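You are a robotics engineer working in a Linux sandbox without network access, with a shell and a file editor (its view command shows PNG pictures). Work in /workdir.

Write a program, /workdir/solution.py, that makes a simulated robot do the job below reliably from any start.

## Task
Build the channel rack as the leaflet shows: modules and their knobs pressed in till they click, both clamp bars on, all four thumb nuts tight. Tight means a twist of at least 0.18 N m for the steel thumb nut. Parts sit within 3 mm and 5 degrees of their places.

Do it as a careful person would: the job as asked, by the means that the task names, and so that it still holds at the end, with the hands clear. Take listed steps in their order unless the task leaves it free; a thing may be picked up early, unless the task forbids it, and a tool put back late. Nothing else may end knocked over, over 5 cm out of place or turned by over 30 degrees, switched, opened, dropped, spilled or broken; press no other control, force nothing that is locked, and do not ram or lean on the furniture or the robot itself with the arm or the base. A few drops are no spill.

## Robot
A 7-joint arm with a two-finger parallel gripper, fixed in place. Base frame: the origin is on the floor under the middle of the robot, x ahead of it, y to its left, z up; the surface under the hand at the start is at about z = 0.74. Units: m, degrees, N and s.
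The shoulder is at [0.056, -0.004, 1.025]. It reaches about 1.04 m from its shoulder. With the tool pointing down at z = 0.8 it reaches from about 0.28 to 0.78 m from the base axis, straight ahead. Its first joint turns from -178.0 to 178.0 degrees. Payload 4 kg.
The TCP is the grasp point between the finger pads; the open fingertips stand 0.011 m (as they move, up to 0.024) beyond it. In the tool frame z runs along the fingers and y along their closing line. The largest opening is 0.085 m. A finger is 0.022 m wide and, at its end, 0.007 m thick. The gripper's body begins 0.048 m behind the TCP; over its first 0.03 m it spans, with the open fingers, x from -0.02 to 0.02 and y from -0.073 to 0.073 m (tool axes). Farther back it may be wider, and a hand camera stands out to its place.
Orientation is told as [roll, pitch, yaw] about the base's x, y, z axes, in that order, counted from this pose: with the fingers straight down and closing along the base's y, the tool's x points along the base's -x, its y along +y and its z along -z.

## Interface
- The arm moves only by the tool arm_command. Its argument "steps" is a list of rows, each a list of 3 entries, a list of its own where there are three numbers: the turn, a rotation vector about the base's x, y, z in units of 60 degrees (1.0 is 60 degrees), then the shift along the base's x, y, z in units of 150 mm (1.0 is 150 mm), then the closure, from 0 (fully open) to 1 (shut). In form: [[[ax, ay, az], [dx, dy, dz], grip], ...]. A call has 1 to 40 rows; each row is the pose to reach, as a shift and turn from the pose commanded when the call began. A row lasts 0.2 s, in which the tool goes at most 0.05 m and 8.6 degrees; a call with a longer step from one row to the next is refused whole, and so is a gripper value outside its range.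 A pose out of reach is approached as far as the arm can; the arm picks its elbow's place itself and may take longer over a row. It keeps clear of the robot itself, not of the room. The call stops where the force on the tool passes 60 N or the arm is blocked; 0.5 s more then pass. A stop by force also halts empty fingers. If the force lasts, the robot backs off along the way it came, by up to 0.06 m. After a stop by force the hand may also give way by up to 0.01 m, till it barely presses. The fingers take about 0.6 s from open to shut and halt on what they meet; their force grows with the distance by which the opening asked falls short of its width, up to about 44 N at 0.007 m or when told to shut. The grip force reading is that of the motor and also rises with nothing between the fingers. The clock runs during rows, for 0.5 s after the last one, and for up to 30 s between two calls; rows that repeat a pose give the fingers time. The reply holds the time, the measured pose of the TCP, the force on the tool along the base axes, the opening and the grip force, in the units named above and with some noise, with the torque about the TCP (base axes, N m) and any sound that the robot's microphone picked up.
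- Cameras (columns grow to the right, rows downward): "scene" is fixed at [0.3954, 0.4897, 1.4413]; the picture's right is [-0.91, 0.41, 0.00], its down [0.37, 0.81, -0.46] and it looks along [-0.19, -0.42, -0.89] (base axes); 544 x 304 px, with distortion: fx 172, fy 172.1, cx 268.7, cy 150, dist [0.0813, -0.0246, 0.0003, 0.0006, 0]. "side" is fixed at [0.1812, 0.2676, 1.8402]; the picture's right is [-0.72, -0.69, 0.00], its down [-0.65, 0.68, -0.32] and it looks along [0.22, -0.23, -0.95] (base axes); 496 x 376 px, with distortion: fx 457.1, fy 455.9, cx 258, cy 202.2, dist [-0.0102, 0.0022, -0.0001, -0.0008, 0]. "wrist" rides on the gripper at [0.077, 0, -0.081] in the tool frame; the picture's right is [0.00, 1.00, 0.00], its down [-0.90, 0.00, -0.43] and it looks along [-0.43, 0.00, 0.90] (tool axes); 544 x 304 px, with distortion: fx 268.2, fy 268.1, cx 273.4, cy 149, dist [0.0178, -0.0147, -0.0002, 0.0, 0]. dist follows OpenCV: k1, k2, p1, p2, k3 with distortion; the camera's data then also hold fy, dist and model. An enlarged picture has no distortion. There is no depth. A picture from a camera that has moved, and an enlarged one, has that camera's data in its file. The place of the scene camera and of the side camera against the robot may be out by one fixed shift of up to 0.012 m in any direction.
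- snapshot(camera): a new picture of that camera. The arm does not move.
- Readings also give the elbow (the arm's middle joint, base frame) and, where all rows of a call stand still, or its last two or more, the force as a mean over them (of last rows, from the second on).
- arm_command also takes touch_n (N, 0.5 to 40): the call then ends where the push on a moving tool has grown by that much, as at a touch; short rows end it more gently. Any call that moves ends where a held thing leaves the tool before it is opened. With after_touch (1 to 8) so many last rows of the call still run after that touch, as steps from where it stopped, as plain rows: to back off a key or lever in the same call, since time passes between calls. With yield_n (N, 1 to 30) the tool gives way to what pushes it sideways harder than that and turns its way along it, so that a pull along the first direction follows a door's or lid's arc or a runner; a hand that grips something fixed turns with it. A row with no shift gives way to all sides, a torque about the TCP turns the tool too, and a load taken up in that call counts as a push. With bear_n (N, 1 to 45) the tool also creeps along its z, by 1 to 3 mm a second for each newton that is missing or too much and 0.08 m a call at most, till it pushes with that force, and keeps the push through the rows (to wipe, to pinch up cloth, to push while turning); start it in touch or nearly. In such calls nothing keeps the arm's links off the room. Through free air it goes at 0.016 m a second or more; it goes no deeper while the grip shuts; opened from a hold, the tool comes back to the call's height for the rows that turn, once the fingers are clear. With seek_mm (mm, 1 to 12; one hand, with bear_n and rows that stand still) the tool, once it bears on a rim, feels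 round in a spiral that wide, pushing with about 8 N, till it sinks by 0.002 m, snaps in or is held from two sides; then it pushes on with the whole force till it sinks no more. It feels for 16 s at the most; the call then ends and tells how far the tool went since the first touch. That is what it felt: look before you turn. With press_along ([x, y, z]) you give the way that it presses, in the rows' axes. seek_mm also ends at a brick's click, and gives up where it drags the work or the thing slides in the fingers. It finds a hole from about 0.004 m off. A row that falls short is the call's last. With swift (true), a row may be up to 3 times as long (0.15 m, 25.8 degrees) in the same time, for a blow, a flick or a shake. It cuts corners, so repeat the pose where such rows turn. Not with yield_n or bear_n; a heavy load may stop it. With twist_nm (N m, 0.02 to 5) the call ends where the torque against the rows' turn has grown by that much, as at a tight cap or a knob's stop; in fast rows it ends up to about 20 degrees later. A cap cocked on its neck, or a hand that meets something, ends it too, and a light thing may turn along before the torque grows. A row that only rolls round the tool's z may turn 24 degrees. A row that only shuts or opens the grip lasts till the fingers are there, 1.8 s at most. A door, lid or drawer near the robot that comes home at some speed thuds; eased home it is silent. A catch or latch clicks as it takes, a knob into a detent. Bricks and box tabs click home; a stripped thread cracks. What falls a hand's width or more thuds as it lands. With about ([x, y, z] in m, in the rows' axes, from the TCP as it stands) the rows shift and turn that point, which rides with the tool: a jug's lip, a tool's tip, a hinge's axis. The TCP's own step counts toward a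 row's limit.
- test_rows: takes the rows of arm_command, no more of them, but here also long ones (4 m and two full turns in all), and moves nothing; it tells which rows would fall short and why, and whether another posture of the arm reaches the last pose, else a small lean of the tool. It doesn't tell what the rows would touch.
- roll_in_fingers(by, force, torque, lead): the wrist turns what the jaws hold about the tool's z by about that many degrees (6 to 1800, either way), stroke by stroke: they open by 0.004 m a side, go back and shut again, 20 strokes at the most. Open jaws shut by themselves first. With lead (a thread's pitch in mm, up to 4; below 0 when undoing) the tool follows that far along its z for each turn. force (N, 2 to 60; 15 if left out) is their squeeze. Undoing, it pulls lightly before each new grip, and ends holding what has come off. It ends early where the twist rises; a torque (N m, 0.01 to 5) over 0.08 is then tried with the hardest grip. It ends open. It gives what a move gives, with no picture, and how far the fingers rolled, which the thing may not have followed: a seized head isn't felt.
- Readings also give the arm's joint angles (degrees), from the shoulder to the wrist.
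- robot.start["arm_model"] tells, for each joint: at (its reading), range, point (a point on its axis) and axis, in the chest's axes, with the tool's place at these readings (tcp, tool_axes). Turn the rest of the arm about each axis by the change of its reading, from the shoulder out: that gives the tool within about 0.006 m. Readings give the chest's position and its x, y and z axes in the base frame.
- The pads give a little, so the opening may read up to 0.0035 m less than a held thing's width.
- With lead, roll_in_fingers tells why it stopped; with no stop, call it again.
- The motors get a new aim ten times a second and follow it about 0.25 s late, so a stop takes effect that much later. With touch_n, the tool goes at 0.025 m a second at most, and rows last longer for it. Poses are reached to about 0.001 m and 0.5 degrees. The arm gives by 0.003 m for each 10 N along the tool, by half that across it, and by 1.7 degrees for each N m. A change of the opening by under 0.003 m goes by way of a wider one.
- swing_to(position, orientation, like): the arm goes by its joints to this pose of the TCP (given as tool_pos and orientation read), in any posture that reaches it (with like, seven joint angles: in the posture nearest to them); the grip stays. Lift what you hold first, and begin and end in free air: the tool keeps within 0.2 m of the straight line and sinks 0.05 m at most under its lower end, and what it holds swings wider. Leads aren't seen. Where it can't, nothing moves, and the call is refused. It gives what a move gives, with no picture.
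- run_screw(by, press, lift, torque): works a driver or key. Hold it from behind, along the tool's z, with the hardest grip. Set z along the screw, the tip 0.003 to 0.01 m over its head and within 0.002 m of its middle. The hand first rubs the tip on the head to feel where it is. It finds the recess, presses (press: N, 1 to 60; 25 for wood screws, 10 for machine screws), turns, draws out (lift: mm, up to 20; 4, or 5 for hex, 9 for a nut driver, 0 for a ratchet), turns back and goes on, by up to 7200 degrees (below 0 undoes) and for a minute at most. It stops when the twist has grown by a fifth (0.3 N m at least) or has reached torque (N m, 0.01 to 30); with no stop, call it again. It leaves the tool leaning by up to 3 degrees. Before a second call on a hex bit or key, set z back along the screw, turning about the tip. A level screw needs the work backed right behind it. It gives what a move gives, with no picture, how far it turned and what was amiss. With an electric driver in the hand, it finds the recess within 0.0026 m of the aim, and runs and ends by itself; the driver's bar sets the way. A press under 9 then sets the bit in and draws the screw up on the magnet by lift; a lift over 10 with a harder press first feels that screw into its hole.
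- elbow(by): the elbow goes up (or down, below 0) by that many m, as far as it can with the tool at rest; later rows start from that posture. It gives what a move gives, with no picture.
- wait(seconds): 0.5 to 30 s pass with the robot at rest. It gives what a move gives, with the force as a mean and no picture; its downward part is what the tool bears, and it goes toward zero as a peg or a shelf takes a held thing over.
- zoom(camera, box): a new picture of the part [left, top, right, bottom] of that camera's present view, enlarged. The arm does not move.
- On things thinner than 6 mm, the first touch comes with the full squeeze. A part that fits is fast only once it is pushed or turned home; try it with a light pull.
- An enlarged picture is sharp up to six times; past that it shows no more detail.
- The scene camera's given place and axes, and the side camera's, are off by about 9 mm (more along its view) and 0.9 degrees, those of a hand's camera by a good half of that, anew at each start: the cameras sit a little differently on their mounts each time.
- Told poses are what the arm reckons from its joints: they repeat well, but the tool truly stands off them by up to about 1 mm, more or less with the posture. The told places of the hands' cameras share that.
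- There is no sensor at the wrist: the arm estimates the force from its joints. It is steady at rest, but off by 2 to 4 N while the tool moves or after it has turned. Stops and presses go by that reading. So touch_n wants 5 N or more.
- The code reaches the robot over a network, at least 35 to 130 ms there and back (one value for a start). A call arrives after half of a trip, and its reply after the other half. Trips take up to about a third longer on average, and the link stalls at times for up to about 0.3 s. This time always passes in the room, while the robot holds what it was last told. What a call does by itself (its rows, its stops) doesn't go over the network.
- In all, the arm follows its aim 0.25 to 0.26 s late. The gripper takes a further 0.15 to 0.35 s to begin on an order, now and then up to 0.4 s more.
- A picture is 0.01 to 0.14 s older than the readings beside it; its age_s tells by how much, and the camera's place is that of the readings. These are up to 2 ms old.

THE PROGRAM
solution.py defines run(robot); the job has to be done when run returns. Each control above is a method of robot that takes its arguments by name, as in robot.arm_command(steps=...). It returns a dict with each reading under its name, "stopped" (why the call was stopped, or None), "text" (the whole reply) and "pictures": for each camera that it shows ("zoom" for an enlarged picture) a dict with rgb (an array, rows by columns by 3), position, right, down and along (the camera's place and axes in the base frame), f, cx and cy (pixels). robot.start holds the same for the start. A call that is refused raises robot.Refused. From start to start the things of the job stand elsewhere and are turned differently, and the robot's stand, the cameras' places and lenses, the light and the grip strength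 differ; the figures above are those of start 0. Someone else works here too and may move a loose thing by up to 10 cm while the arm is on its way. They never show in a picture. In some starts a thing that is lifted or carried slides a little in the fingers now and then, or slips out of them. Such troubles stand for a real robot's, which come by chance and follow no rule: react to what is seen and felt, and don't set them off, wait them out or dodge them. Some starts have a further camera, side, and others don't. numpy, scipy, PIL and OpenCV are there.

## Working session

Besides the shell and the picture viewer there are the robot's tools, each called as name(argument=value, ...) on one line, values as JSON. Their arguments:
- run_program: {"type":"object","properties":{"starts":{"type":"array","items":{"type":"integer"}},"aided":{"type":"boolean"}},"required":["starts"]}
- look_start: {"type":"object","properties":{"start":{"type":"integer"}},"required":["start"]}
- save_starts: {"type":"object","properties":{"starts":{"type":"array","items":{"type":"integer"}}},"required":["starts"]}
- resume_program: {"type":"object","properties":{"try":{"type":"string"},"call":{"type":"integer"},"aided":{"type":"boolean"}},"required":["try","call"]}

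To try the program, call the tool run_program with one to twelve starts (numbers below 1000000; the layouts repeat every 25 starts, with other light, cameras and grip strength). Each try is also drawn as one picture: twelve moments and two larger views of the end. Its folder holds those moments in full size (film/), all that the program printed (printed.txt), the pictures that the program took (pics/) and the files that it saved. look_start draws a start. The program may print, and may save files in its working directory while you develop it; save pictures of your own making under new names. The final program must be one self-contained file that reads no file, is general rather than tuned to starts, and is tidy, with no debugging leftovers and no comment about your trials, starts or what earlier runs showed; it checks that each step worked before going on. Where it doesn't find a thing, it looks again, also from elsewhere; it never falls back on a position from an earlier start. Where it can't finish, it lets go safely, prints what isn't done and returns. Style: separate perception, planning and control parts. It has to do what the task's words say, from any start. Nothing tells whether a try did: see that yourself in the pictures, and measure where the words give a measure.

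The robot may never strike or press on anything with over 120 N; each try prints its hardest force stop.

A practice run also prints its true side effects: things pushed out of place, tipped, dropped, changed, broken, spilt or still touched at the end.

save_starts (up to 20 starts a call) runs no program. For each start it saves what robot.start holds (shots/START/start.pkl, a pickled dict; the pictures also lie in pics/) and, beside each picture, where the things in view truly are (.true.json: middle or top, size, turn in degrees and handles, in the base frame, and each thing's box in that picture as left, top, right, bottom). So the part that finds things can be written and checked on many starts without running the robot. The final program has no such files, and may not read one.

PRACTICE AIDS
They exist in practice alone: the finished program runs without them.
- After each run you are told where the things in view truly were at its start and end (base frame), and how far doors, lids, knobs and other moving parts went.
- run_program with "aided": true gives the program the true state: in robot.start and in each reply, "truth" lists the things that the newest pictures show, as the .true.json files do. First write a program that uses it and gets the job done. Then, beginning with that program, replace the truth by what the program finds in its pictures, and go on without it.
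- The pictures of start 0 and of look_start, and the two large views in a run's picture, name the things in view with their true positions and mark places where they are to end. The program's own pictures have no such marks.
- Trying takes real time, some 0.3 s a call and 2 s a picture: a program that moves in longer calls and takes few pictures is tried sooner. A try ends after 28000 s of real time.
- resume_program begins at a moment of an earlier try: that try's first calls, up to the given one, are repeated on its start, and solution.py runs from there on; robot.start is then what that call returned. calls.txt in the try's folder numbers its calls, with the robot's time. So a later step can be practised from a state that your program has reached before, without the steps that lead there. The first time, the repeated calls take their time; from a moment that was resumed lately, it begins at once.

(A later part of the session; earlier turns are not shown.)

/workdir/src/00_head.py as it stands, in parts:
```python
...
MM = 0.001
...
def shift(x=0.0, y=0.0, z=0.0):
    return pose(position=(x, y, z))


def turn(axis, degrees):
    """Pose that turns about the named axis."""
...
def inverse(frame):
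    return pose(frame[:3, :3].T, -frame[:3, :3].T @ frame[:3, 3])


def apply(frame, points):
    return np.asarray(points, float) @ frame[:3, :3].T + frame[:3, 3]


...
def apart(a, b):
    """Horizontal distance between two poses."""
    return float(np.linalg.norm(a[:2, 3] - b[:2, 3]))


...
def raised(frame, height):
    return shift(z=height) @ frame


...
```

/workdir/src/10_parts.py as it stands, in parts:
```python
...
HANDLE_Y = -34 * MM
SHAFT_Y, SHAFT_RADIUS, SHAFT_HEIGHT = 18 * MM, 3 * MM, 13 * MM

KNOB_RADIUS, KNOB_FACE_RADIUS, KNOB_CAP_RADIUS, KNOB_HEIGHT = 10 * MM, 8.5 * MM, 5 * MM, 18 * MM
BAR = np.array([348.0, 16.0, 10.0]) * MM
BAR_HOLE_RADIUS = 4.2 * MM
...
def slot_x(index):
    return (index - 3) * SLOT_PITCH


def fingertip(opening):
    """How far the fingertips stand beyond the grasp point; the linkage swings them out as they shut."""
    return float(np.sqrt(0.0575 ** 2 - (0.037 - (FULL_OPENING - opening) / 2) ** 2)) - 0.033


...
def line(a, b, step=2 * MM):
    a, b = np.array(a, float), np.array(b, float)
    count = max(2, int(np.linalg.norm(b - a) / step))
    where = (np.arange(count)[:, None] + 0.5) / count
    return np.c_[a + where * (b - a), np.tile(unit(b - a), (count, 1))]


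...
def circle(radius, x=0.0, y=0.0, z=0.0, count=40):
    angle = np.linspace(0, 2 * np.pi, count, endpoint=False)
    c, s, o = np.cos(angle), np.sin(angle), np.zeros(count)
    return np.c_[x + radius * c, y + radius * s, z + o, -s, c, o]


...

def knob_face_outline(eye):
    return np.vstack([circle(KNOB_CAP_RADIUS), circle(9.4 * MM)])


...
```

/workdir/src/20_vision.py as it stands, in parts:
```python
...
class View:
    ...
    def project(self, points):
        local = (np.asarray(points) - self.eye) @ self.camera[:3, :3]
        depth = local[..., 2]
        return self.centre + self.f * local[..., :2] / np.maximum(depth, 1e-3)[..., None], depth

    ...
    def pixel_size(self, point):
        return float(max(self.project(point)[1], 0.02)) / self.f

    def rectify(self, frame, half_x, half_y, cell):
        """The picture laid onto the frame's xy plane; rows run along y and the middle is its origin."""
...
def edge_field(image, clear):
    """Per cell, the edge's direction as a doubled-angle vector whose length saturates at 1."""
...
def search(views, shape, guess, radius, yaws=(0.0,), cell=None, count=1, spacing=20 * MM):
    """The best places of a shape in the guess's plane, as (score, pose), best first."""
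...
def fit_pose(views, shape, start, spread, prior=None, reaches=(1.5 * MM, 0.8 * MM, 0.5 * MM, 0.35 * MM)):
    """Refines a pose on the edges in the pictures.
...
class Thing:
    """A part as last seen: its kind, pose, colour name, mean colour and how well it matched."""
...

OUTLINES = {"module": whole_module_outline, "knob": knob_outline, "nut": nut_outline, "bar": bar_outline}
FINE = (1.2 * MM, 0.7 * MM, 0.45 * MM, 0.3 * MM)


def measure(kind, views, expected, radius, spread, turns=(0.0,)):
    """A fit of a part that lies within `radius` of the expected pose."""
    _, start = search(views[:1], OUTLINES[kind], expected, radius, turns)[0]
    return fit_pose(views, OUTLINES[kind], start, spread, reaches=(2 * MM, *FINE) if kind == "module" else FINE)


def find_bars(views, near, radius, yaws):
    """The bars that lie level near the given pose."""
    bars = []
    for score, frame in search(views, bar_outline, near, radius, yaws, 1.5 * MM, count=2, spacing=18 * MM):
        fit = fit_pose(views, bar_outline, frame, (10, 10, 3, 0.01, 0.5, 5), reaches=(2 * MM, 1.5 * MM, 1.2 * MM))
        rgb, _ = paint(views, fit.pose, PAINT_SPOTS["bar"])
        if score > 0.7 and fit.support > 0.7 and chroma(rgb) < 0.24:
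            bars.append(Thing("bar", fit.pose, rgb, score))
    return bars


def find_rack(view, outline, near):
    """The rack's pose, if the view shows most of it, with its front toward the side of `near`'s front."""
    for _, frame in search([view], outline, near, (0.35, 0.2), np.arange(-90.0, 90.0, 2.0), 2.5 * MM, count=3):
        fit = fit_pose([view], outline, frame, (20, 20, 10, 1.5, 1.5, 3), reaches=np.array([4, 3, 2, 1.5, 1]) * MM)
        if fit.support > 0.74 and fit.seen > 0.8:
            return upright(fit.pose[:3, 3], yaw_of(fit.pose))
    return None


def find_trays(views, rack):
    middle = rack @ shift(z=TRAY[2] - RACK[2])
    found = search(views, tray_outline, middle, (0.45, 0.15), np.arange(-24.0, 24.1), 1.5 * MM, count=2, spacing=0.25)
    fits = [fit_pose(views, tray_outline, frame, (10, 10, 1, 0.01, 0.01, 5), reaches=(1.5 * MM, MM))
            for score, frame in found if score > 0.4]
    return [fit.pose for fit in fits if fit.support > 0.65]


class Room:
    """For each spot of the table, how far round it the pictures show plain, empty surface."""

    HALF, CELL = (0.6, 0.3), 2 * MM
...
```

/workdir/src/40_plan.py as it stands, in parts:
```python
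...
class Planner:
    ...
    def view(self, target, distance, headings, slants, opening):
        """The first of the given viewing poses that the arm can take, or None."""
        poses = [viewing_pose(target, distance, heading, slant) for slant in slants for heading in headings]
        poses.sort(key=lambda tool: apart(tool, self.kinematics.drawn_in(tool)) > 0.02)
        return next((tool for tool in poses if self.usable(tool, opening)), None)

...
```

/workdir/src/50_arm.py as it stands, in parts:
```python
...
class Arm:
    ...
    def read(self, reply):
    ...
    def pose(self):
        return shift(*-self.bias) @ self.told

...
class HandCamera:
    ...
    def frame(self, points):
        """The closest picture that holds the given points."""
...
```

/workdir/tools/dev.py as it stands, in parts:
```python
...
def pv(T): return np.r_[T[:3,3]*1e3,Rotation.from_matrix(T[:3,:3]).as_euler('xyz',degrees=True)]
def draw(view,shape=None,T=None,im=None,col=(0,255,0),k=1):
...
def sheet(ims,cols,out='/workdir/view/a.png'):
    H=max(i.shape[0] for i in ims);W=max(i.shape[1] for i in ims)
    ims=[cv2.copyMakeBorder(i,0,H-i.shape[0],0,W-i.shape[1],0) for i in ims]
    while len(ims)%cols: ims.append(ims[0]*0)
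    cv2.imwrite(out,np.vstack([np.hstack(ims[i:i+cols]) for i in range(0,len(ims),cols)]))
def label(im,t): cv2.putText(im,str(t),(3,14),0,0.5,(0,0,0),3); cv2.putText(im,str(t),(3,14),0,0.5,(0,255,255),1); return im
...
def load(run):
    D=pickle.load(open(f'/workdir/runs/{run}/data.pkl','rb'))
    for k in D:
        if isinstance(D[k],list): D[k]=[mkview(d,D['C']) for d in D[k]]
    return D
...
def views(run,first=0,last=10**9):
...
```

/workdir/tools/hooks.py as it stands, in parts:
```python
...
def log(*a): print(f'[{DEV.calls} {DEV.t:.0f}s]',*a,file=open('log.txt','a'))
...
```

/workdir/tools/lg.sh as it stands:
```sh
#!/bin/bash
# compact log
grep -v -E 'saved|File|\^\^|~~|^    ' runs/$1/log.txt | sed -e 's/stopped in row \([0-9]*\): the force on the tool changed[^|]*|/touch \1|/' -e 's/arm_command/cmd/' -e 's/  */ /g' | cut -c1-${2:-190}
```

View /workdir/view/a.png

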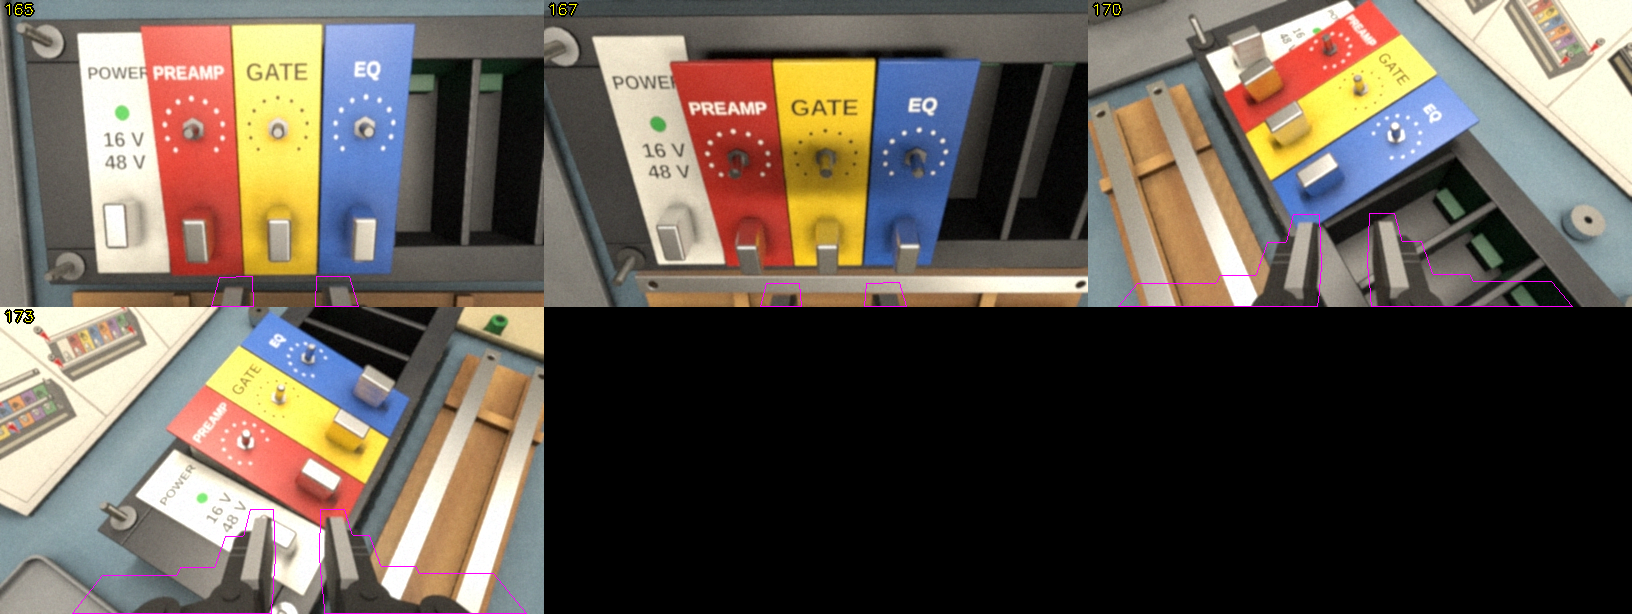

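```bash
cd /workdir; cat > /tmp/a.py <<'E'
exec(open('/workdir/tools/dev.py').read())
V=views('019_start18'); S=pickle.load(open('runs/018_start18/state_bluemodule.pkl','rb')); R=S['rack']
for i in range(4):
    p=R@shift(slot_x(i),0,.003)
    f=fit_pose(V,whole_module_outline,raised(p,14*MM*(i>0)),(5,5,5,5,5,5),reaches=(2*MM,1.2*MM,.7*MM,.5*MM,.3*MM)); print(i,pv(inverse(p)@f.pose),f.support)
ims=[]
for z in (-36,-44):
  for v in (V[0],V[2]):
    F=R@shift(.063,.03,z*MM); im,ok=v.rectify(F,.045,.03,.00015); im=(255*(im/255).clip(0,1)**.5).astype(np.uint8)[::-1,:,::-1].copy()
    for y in range(10,61,10): r=int(200-(y-30)/.15); cv2.line(im,(0,r),(25,r),(0,255,255)); cv2.putText(im,str(y),(28,r+4),0,.4,(0,255,255))
    for x in range(20,110,10): c=int(300+(x-63)/.15); cv2.line(im,(c,380),(c,400),(0,255,255)); cv2.putText(im,str(x),(c-6,375),0,.4,(0,255,255))
    ims.append(label(im,z))
sheet(ims,2)
E
python3 /tmp/a.py
```

```text
0 [ 0.47 -0.1   2.25 -0.29 -0.13 -0.04] 0.6
1 [ 0.23 -2.42 14.11  6.79 -0.28  0.59] 0.5137614678899083
2 [-0.4  -3.34 16.23 10.76 -0.69 -0.16] 0.563076923076923
3 [-1.31 -2.63 16.14  4.29 -0.71 -0.8 ] 0.4865116279069767
```

View /workdir/view/a.png

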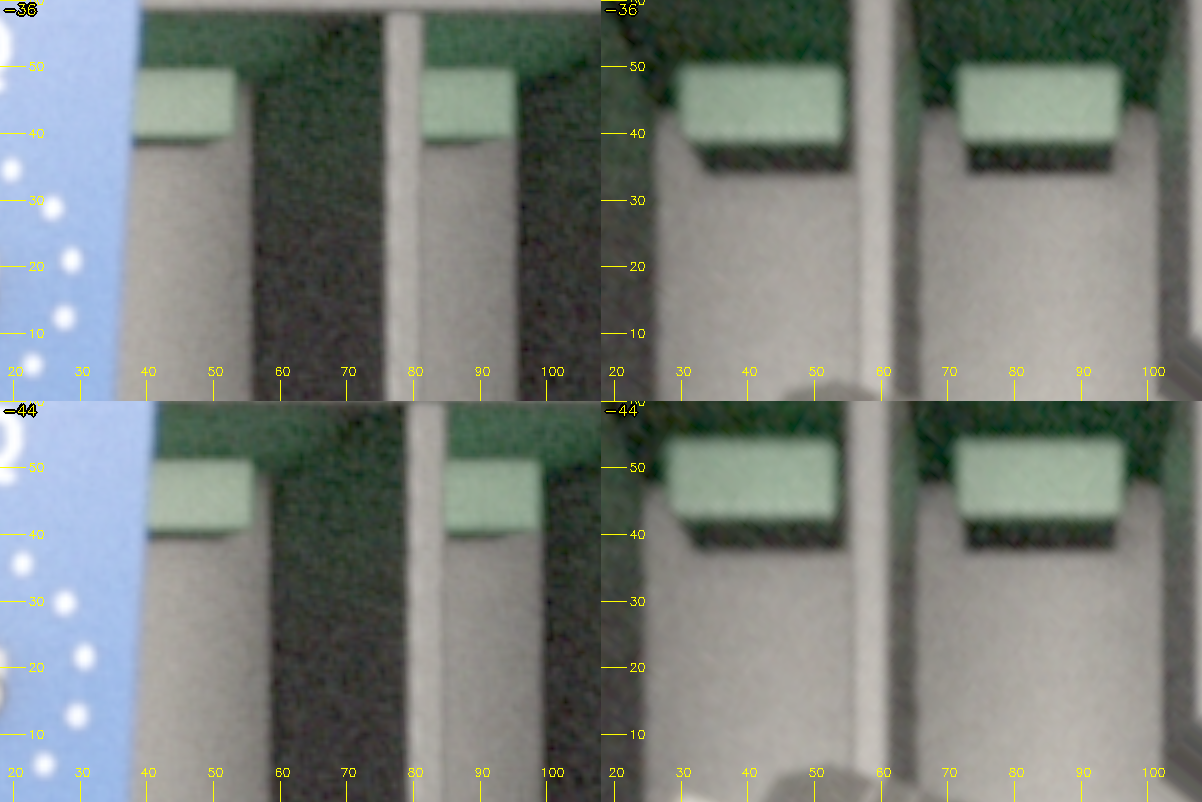

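```bash
cd /workdir; tools/lg.sh 018_start1 250 | grep -v -E "touch [0-9]|inner" | tail -16;  tools/lg.sh 018_start0 | tail -9; cat > /tmp/a.py <<'E'
exec(open('/workdir/tools/dev.py').read())
V=views('018_start1',100); F=[]
with open('runs/018_start1/fits.pkl','rb') as f:
    while True:
        try: F.append(pickle.load(f))
        except EOFError: break
F={f[0]:f for f in F}
ims=[label(draw(v,OUTLINES.get(F[v.call][2]) if v.call in F else None,F[v.call][3] if v.call in F else None),v.call) for v in V[-6:]]
sheet(ims,3)
E
python3 /tmp/a.py
```

```text
[93 170s] entered -0.2 [ 1.1 1.3 -2.8]
[96 174s] pressed 6.8 [-3.2 2.9 1.7]
[99 178s] seated red module d [-2.6 -2.41 0.12 -0.03 0.16 1.94] sup 0.43 seen 0.86
[103 189s] close look yellow module d [ 0.71 -1.28 0.7 0.27 0.91 0.05] sup 0.85 seen 0.78
[106 193s] gripped yellow module [ 37.31 0.29 23.07 -170.2 0.21 89.92] 12.0 10.000000000000012
[108 197s] cmd 40 {} pos [ 781.6 -163.7 939.3] F [-0.5, 0.7, -2.4] M [-0.25, -0.02, -0.19] w 0.0 | stopped in row 7: the held thing left the tool; the commanded pose is now t | 
[108 197s] TROUBLE yellow module the arm stopped on its way stopped in row 7: the held thing left the tool; the commanded pose is now the measured one 0.0
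[108 197s] LOST at [ 753.86 -147.01 910.22 -0.2 -0.2 60.71] from [ 757.41 -147.68 795.54 0. 0. 60.78]
[112 206s] refind yellow module [(array([ 763.67, -155.24, 795.33, 0.26, -0.13, 64.63]), array([195.98, 159.36, 73.81], dtype=float32))]
[114 215s] close look yellow module d [ 0.66 -0.86 0.53 0.23 -0.01 -0.01] sup 0.88 seen 0.78
[117 220s] gripped yellow module [ 37.65 0.43 22.64 -169.8 0.09 90.08] 12.0 9.999999999999975
[121 235s] in hand yellow module d [-0.37 2.5 -0.41 -0.55 0. 0.36] sup 0.45 seen 0.46
[121 235s] TROUBLE yellow module it has shifted in the fingers None 0.012
[121 235s] Traceback (most recent call last):
<run_path>.Trouble: it has shifted in the fingers

[78 154s] gripped red module [ 34.17 0.15 27.89 180. 0.2 89.95] 12.0 0.0
[82 161s] in hand red module d [ 1.12 0.08 0.05 -0.32 -0. -0.62] sup 0.64 seen 0.44
[83 161s] rack None d [-0.27 0.51 0.3 -0.01 -0.06 0.05] sup 0.95 seen 0.42
[85 164s] cmd 5 {'touch_n': 8.0} pos [451.2 40.6 885.8] F [-0.2, 0.2, -3.1] M [-0.1, 0.18, 0.11] w 0.012 | touch 3| 
[85 164s] entered 13.4 [-0.2 0.2 -3.1]
[85 164s] TROUBLE red module it does not enter its slot stopped in row 3: the force on the tool changed by as much as was asked; the commanded pose now lies on the row's line, as far along a
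[85 164s] Traceback (most recent call last):
<run_path>.Trouble: it does not enter its slot
```

View /workdir/view/a.png

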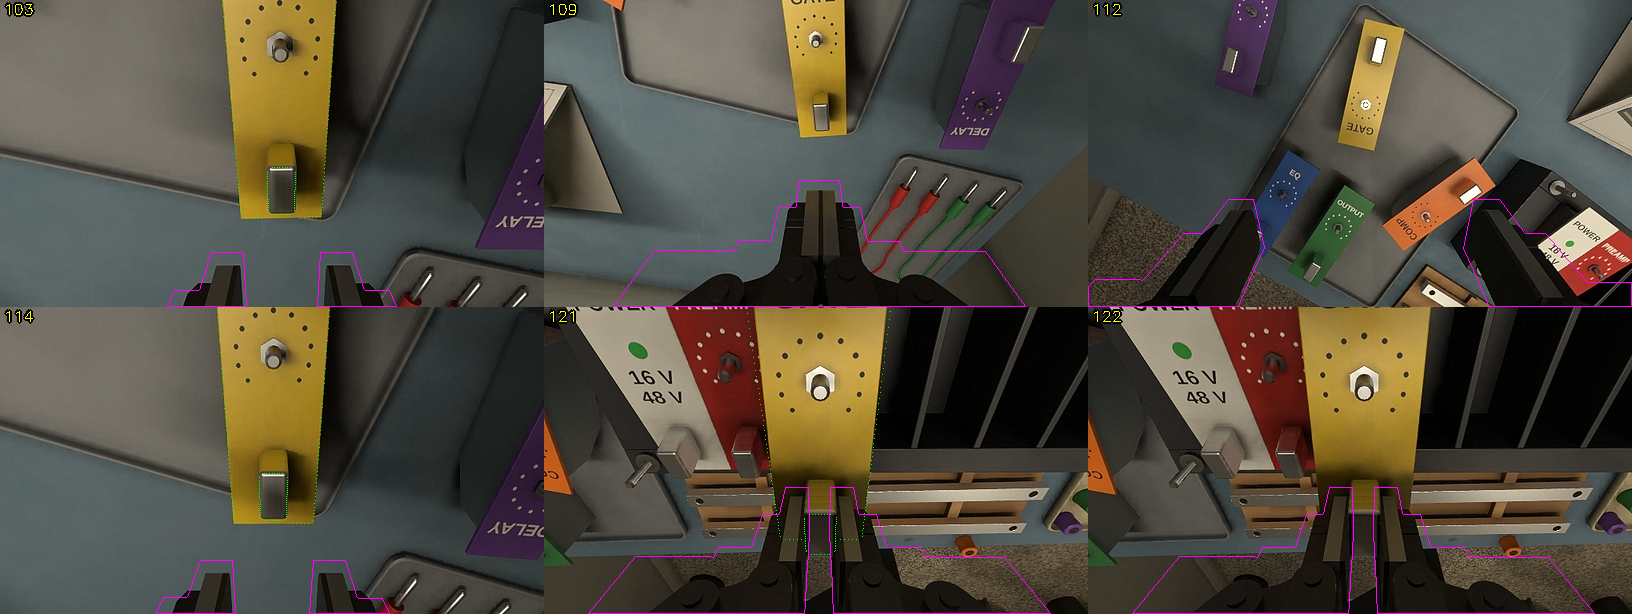

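```bash
cd /workdir; cat > /tmp/a.py <<'E'
exec(open('/workdir/tools/dev.py').read())
def fits(run):
    F=[]
    with open(f'runs/{run}/fits.pkl','rb') as f:
        while True:
            try: F.append(pickle.load(f))
            except EOFError: break
    return {f[0]:f for f in F}
ims=[]
for run,calls in (('018_start18',(81,186)),('018_start1',None),('018_start9',None)):
    F=fits(run); V={v.call:v for v in views(run,55)}
    cs=calls or [c for c,f in F.items() if f[1]=='close look'][:3:2]
    for c in cs:
        im,ok=V[c].rectify(F[c][3],.024,.068,.0002); im=im.astype(np.uint8)[::-1,:,::-1].copy()
        for y in range(-60,61,10): r=int(340-y/.2); cv2.line(im,(0,r),(10,r),(0,255,255)); cv2.putText(im,str(y),(12,r+4),0,.35,(0,255,255))
        for a in np.linspace(-150,150,11): cv2.circle(im,(int(round(120+14.5*np.sin(np.radians(a))/.2)),int(round(340-(18+14.5*np.cos(np.radians(a)))/.2))),1,(255,0,255),-1)
        ims.append(label(im,c))
sheet(ims,6)
E
python3 /tmp/a.py; cat >> tools/dev.py <<'E'
def fits(run):
    F=[]
    with open(f'/workdir/runs/{run}/fits.pkl','rb') as f:
        while True:
            try: F.append(pickle.load(f))
            except EOFError: break
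    return F
E
```

```text
Traceback (most recent call last):
  File "/tmp/a.py", line 14, in <module>
    im,ok=V[c].rectify(F[c][3],.024,.068,.0002); im=im.astype(np.uint8)[::-1,:,::-1].copy()
          ~^^^
KeyError: 53
```

View /workdir/view/a.png

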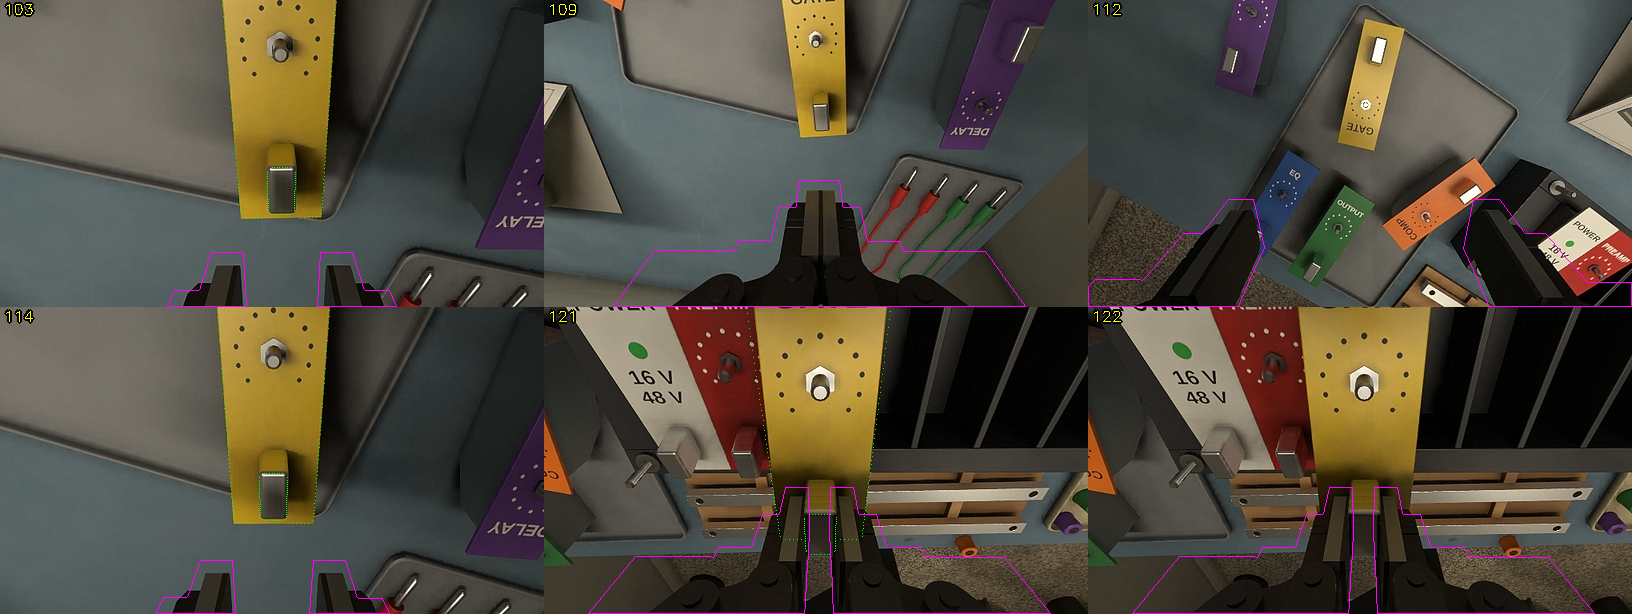

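```bash
cd /workdir; sed -i 's/views(run,55)/views(run,45)/' /tmp/a.py; python3 /tmp/a.py
```

```text
(no output)
```

View /workdir/view/a.png

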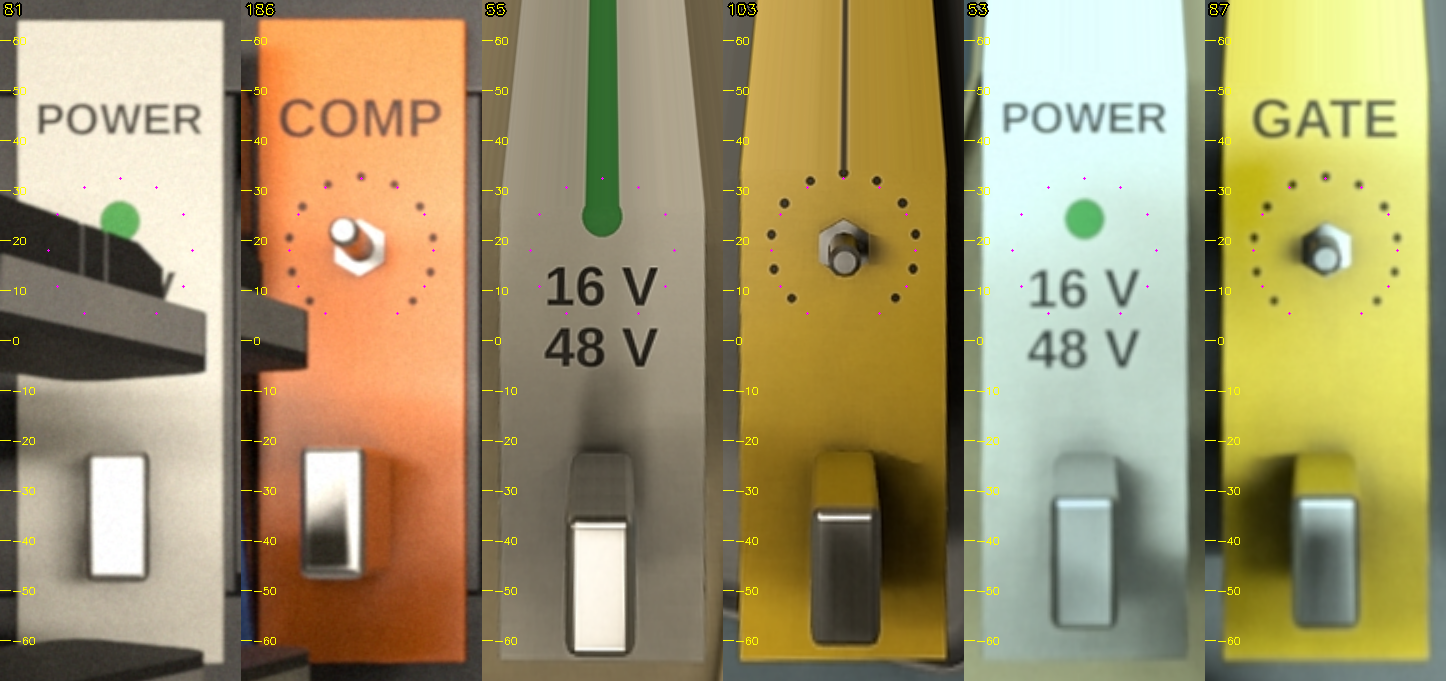

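```bash
cd /workdir; python3 - <<'E'
s=open('src/10_parts.py').read()
s=s.replace('''SHAFT_Y, SHAFT_RADIUS, SHAFT_HEIGHT = 18 * MM, 3 * MM, 13 * MM
''','''SHAFT_Y, SHAFT_RADIUS, SHAFT_HEIGHT = 18 * MM, 3 * MM, 13 * MM
DIAL_Y, DIAL_RADIUS, DOT_RADIUS = 18.2 * MM, 14.6 * MM, 0.95 * MM
LAMP_Y, LAMP_RADIUS = 24.2 * MM, 3.9 * MM
''')
s=s.replace('''def knob_face_outline(eye):''','''def dial_outline(eye):
    dots = [circle(DOT_RADIUS, DIAL_RADIUS * np.sin(angle), DIAL_Y + DIAL_RADIUS * np.cos(angle), count=8)
            for angle in np.radians(np.linspace(-135.0, 135.0, 11))]
    return np.vstack(dots)


def lamp_outline(eye):
    return circle(LAMP_RADIUS, y=LAMP_Y, count=48)


def joined(*shapes):
    return lambda eye: np.vstack([shape(eye) for shape in shapes])


def placed(shape, frame):
    """The outline of a shape that stands at `frame`."""
    def outline(eye):
        rows = shape(apply(inverse(frame), eye))
        return np.c_[apply(frame, rows[:, :3]), rows[:, 3:] @ frame[:3, :3].T]
    return outline


def knob_face_outline(eye):''')
open('src/10_parts.py','w').write(s)
E
cat > /tmp/a.py <<'E'
exec(open('/workdir/tools/dev.py').read())
out={'d':[],'l':[]}
for s in (0,1,4,9,11,18):
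    run=f'018_start{s}'; V={v.call:v for v in views(run,45)}
    for c,tag,kind,T,P in fits(run):
        if tag!='seated': continue
        v=V[c]; f=fit_pose([v],plate_outline,T,(2,2,.3,.2,.2,1))
        if f.support<.75 or apart(f.pose,P)>.002: continue
        for k,sh in (('d',dial_outline),('l',lamp_outline)):
            g=fit_pose([v],sh,f.pose,(2,2,.01,.01,.01,.01),reaches=(.5*MM,.4*MM,.3*MM))
            if g.support>.8: print(s,c,k,'%.2f %.2f'%(f.support,f.seen),pv(inverse(f.pose)@g.pose)[:2],'%.2f'%g.support)
E
python3 /tmp/a.py
```

```text
0 73 l 1.00 0.76 [ 0.   -0.09] 1.00
4 113 d 1.00 0.78 [-0.03  0.13] 1.00
9 68 l 1.00 0.80 [-0.02 -0.1 ] 1.00
9 102 d 1.00 0.82 [-0.    0.09] 1.00
11 67 l 1.00 0.83 [-0.04 -0.42] 1.00
11 84 d 0.93 0.85 [ 0.88 -0.58] 1.00
18 186 d 0.94 0.88 [-0.05 -0.11] 1.00
```

```bash
cd /workdir; python3 - <<'E'
s=open('src/20_vision.py').read()
a=s.index('OUTLINES = {"module"'); b=s.index('def find_bars(')
s=s[:a]+'''FINE = (1.2 * MM, 0.7 * MM, 0.45 * MM, 0.3 * MM)


def outline_of(thing):
    if thing.kind == "module":
        return joined(whole_module_outline, lamp_outline if thing.colour == "white" else dial_outline)
    return {"knob": knob_outline, "nut": nut_outline, "bar": bar_outline}[thing.kind]


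def measure(shape, view, expected, radius, spread, turns=(0.0,)):
    """A fit of a shape that lies within `radius` of the expected pose."""
    _, start = search([view], shape, expected, radius, turns)[0]
    return fit_pose([view], shape, start, spread, reaches=FINE)


def likeliest_slide(view, shape, pads):
    """Where a shape that sat at `pads` fits the picture best after sliding and swinging between the fingers."""
    scale = min(1.0, view.pixel_size(pads[:3, 3]) / (0.55 * MM))
    edges = edge_field(cv2.resize(view.rgb, None, fx=scale, fy=scale, interpolation=cv2.INTER_AREA),
                       cv2.resize(view.clear, None, fx=scale, fy=scale, interpolation=cv2.INTER_NEAREST))
    outline = shape(apply(inverse(pads), view.eye))
    offsets = MM * np.array([(x, 0.0, z) for x in np.arange(-9.0, 9.1, 0.75) for z in np.arange(-6.0, 14.1, 0.8)])
    best = (-np.inf, pads)
    for angle in np.arange(-21.0, 21.1, 1.5):
        swung = pads @ turn("y", angle)
        points = apply(swung, outline[:, :3])
        along = view.project(points + 1e-4 * outline[:, 3:] @ swung[:3, :3].T)[0] - view.project(points)[0]
        doubled = 2 * np.arctan2(along[:, 1], along[:, 0]) + np.pi
        pixels = (view.project(points + (offsets @ pads[:3, :3].T)[:, None])[0] + 0.5) * scale - 0.5
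        met = cv2.remap(edges, np.clip(pixels, -1e4, 1e4).astype(np.float32), None, cv2.INTER_LINEAR)
        scores = np.mean(met[..., 0] * np.cos(doubled) + met[..., 1] * np.sin(doubled), axis=1)
        scores -= 0.5 * np.linalg.norm(offsets, axis=1) + abs(angle) / 1000
        if scores.max() > best[0]:
            best = (scores.max(), pads @ shift(*offsets[scores.argmax()]) @ turn("y", angle))
    return best[1]


def measure_in_fingers(view, thing, seat):
    """A fit of a held part that was last known to sit at `seat` in the tool frame."""
    pads = view.tool @ shift(z=fingertip(view.opening) - 6 * MM)
    local = inverse(pads) @ view.tool @ seat
    shape = placed(outline_of(thing), local)
    swing = 1.5 if thing.kind in ("module", "bar") else 0.4
    starts = [search([view], outline_of(thing), view.tool @ seat, 2 * MM)[0][1] @ inverse(local),
              likeliest_slide(view, shape, pads)]
    still, slid = (fit_pose([view], shape, start, (1, 1, give, 0.3, swing, 0.5), reaches=FINE)
                   for start, give in zip(starts, (0.4, 1.0)))
    fit = slid if slid.support > still.support + 0.08 else still
    return replace(fit, pose=fit.pose @ local)


'''+s[b:]
open('src/20_vision.py','w').write(s)
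E
cat > /tmp/a.py <<'E'
exec(open('/workdir/tools/dev.py').read())
for run in ('018_start0','018_start1','018_start4','018_start9','015_start18'):
    V={v.call:v for v in views(run,45)}
    L=[l for l in open(f'runs/{run}/log.txt') if 'in hand' in l]
    for (c,tag,kind,T,P),l in zip([f for f in fits(run) if f[1]=='in hand'],L):
        v=V[c]; th=Thing(kind,P,0,0,l.split()[4]); t=time.time()
        f=measure_in_fingers(v,th,inverse(v.tool)@P)
        print(run,c,th,'old',pv(inverse(P)@T),'new',pv(inverse(P)@f.pose),'%.2f %.1fs'%(f.support,time.time()-t))
E
python3 /tmp/a.py | sed 's/  */ /g'
```

```text
018_start0 64 white module old [-0.22 0.95 0.38 -0.37 -0.01 0.17] new [-0.23 0.19 0.35 0.47 -0.02 0.22] 0.99 0.3s
018_start0 82 red module old [ 1.12 0.08 0.05 -0.32 -0. -0.62] new [-0.02 -1.4 -8.03 -8.26 0.07 0.17] 0.96 0.3s
018_start1 62 white module old [ 0.46 0.56 -0.69 -1.74 -0. 0.02] new [ 0.46 0.31 -1.03 -1.96 -0. 0.03] 0.95 0.2s
018_start1 90 red module old [ 0.75 -0.15 -0.57 -0.62 -0.01 0.09] new [ 0.8 -1.38 -0.78 -0.7 0.06 -0.02] 0.95 0.3s
018_start1 121 yellow module old [-0.37 2.5 -0.41 -0.55 0. 0.36] new [-0.11 -0.3 -3.71 -5.73 0.01 0.05] 0.94 0.3s
018_start4 60 white module old [ 0.18 1.64 -0.65 -0.73 -0.01 -0.1 ] new [ 0.26 -1.65 -1.53 0.23 0. 0.04] 0.97 0.3s
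018_start4 77 red module old [-0.14 0.59 0.17 -0.64 0. -0.1 ] new [-0.13 -0.41 0.13 0.24 0.02 -0.23] 0.96 0.3s
018_start4 104 yellow module old [-0.26 0.73 -0.13 -0.12 -0. 0.07] new [-0.27 -0.26 -0.36 -0.42 -0. 0.05] 0.95 0.3s
018_start4 122 blue module old [-0.12 2.4 -0.29 -0.89 -0. 0.76] new [ 0.33 0.72 -2.81 -4.22 0.03 -0.12] 0.97 0.3s
018_start9 59 white module old [ 0.5 0.67 0.13 -0.03 0. -0.02] new [ 0.5 -0.11 0.02 0.25 -0.01 -0.03] 0.93 0.2s
018_start9 76 red module old [-0.31 1.31 -0.14 -0.64 0. 0.46] new [-0.28 0.12 -0.24 -0.23 0.02 0.38] 0.95 0.3s
018_start9 93 yellow module old [ 0.1 0.87 -0.04 -0.39 0. 0.03] new [ 0.11 -0.11 -0.24 -0.44 -0.01 -0.01] 0.95 0.3s
018_start9 111 blue module old [ 0.62 -0.11 0.19 0.12 -0.01 0.6 ] new [ 0.66 -0.01 0.32 0.29 0.02 0.51] 0.97 0.3s
018_start9 138 orange module old [ 0.18 0.39 0.11 0.06 -0. 0.01] new [0.18 0.36 0.1 0.14 0. 0.01] 0.99 0.3s
018_start9 165 purple module old [ 0.19 -1.6 0.61 -0.66 -0. -0.08] new [ 0.23 0.76 0.89 0.3 0.04 -0.06] 0.96 0.3s
015_start18 62 white module old [ 0.26 -1.13 -0.44 0.19 0.17 0.21] new [ 0.3 -0.47 -0.9 -0.26 0.47 0.15] 0.96 0.2s
015_start18 77 red module old [-0.01 0.95 0.06 -0.68 -0. 0.27] new [ 0. -0.29 -0.1 -0.09 -0. 0.21] 0.91 0.3s
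015_start18 92 yellow module old [-0.37 1.3 0.01 -0.29 0. -0.04] new [-0.37 0.33 -0.19 -0.24 -0.01 -0.03] 0.91 0.3s
015_start18 106 blue module old [-0.08 0.55 0.62 -0.52 -0.01 -0.15] new [-0.04 0.18 0.84 0.67 0.02 -0.18] 0.98 0.3s
015_start18 122 orange module old [-0.21 0.15 0.06 0.57 -0.15 0.12] new [-0.17 0.35 0.2 0.18 -0.48 0.28] 0.72 0.3s
015_start18 136 purple module old [-0.2 -2.19 0.82 0.03 -0. 0.39] new [-0.13 0.5 1.41 0.95 0.04 0.35] 0.99 0.3s
015_start18 150 green module old [-0.18 -0.23 -0.12 -0.1 0. 0.37] new [-0.15 0.02 -0.1 -0.21 0.01 0.27] 0.97 0.2s
015_start18 164 red knob old [ 0.56 -0.44 -0.03 0.03 -0.04 -0. ] new [ 0.55 -0.45 -0.05 0.05 -0.08 0. ] 0.97 0.1s
015_start18 180 yellow knob old [ 0.54 -0.29 -0.03 0.04 -0.01 -0. ] new [ 0.54 -0.31 -0.05 0.06 -0.03 -0. ] 0.99 0.1s
015_start18 196 blue knob old [ 0.36 -0.43 -0. 0.01 -0.01 -0. ] new [ 0.35 -0.44 -0.02 0.02 -0.01 0. ] 0.93 0.1s
015_start18 212 orange knob old [-0.04 -0.25 0.01 0.01 -0.01 -0. ] new [-0.04 -0.25 0.02 0.01 -0.01 -0. ] 0.98 0.1s
015_start18 228 purple knob old [-0.42 -1.2 0.02 -0. -0.01 0. ] new [-0.42 -1.2 0.03 -0. -0.02 0. ] 0.95 0.1s
015_start18 245 green knob old [-0.11 -0.26 0.01 -0.01 -0.01 -0. ] new [-0.11 -0.26 0.01 -0.01 -0.01 0. ] 0.84 0.1s
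```

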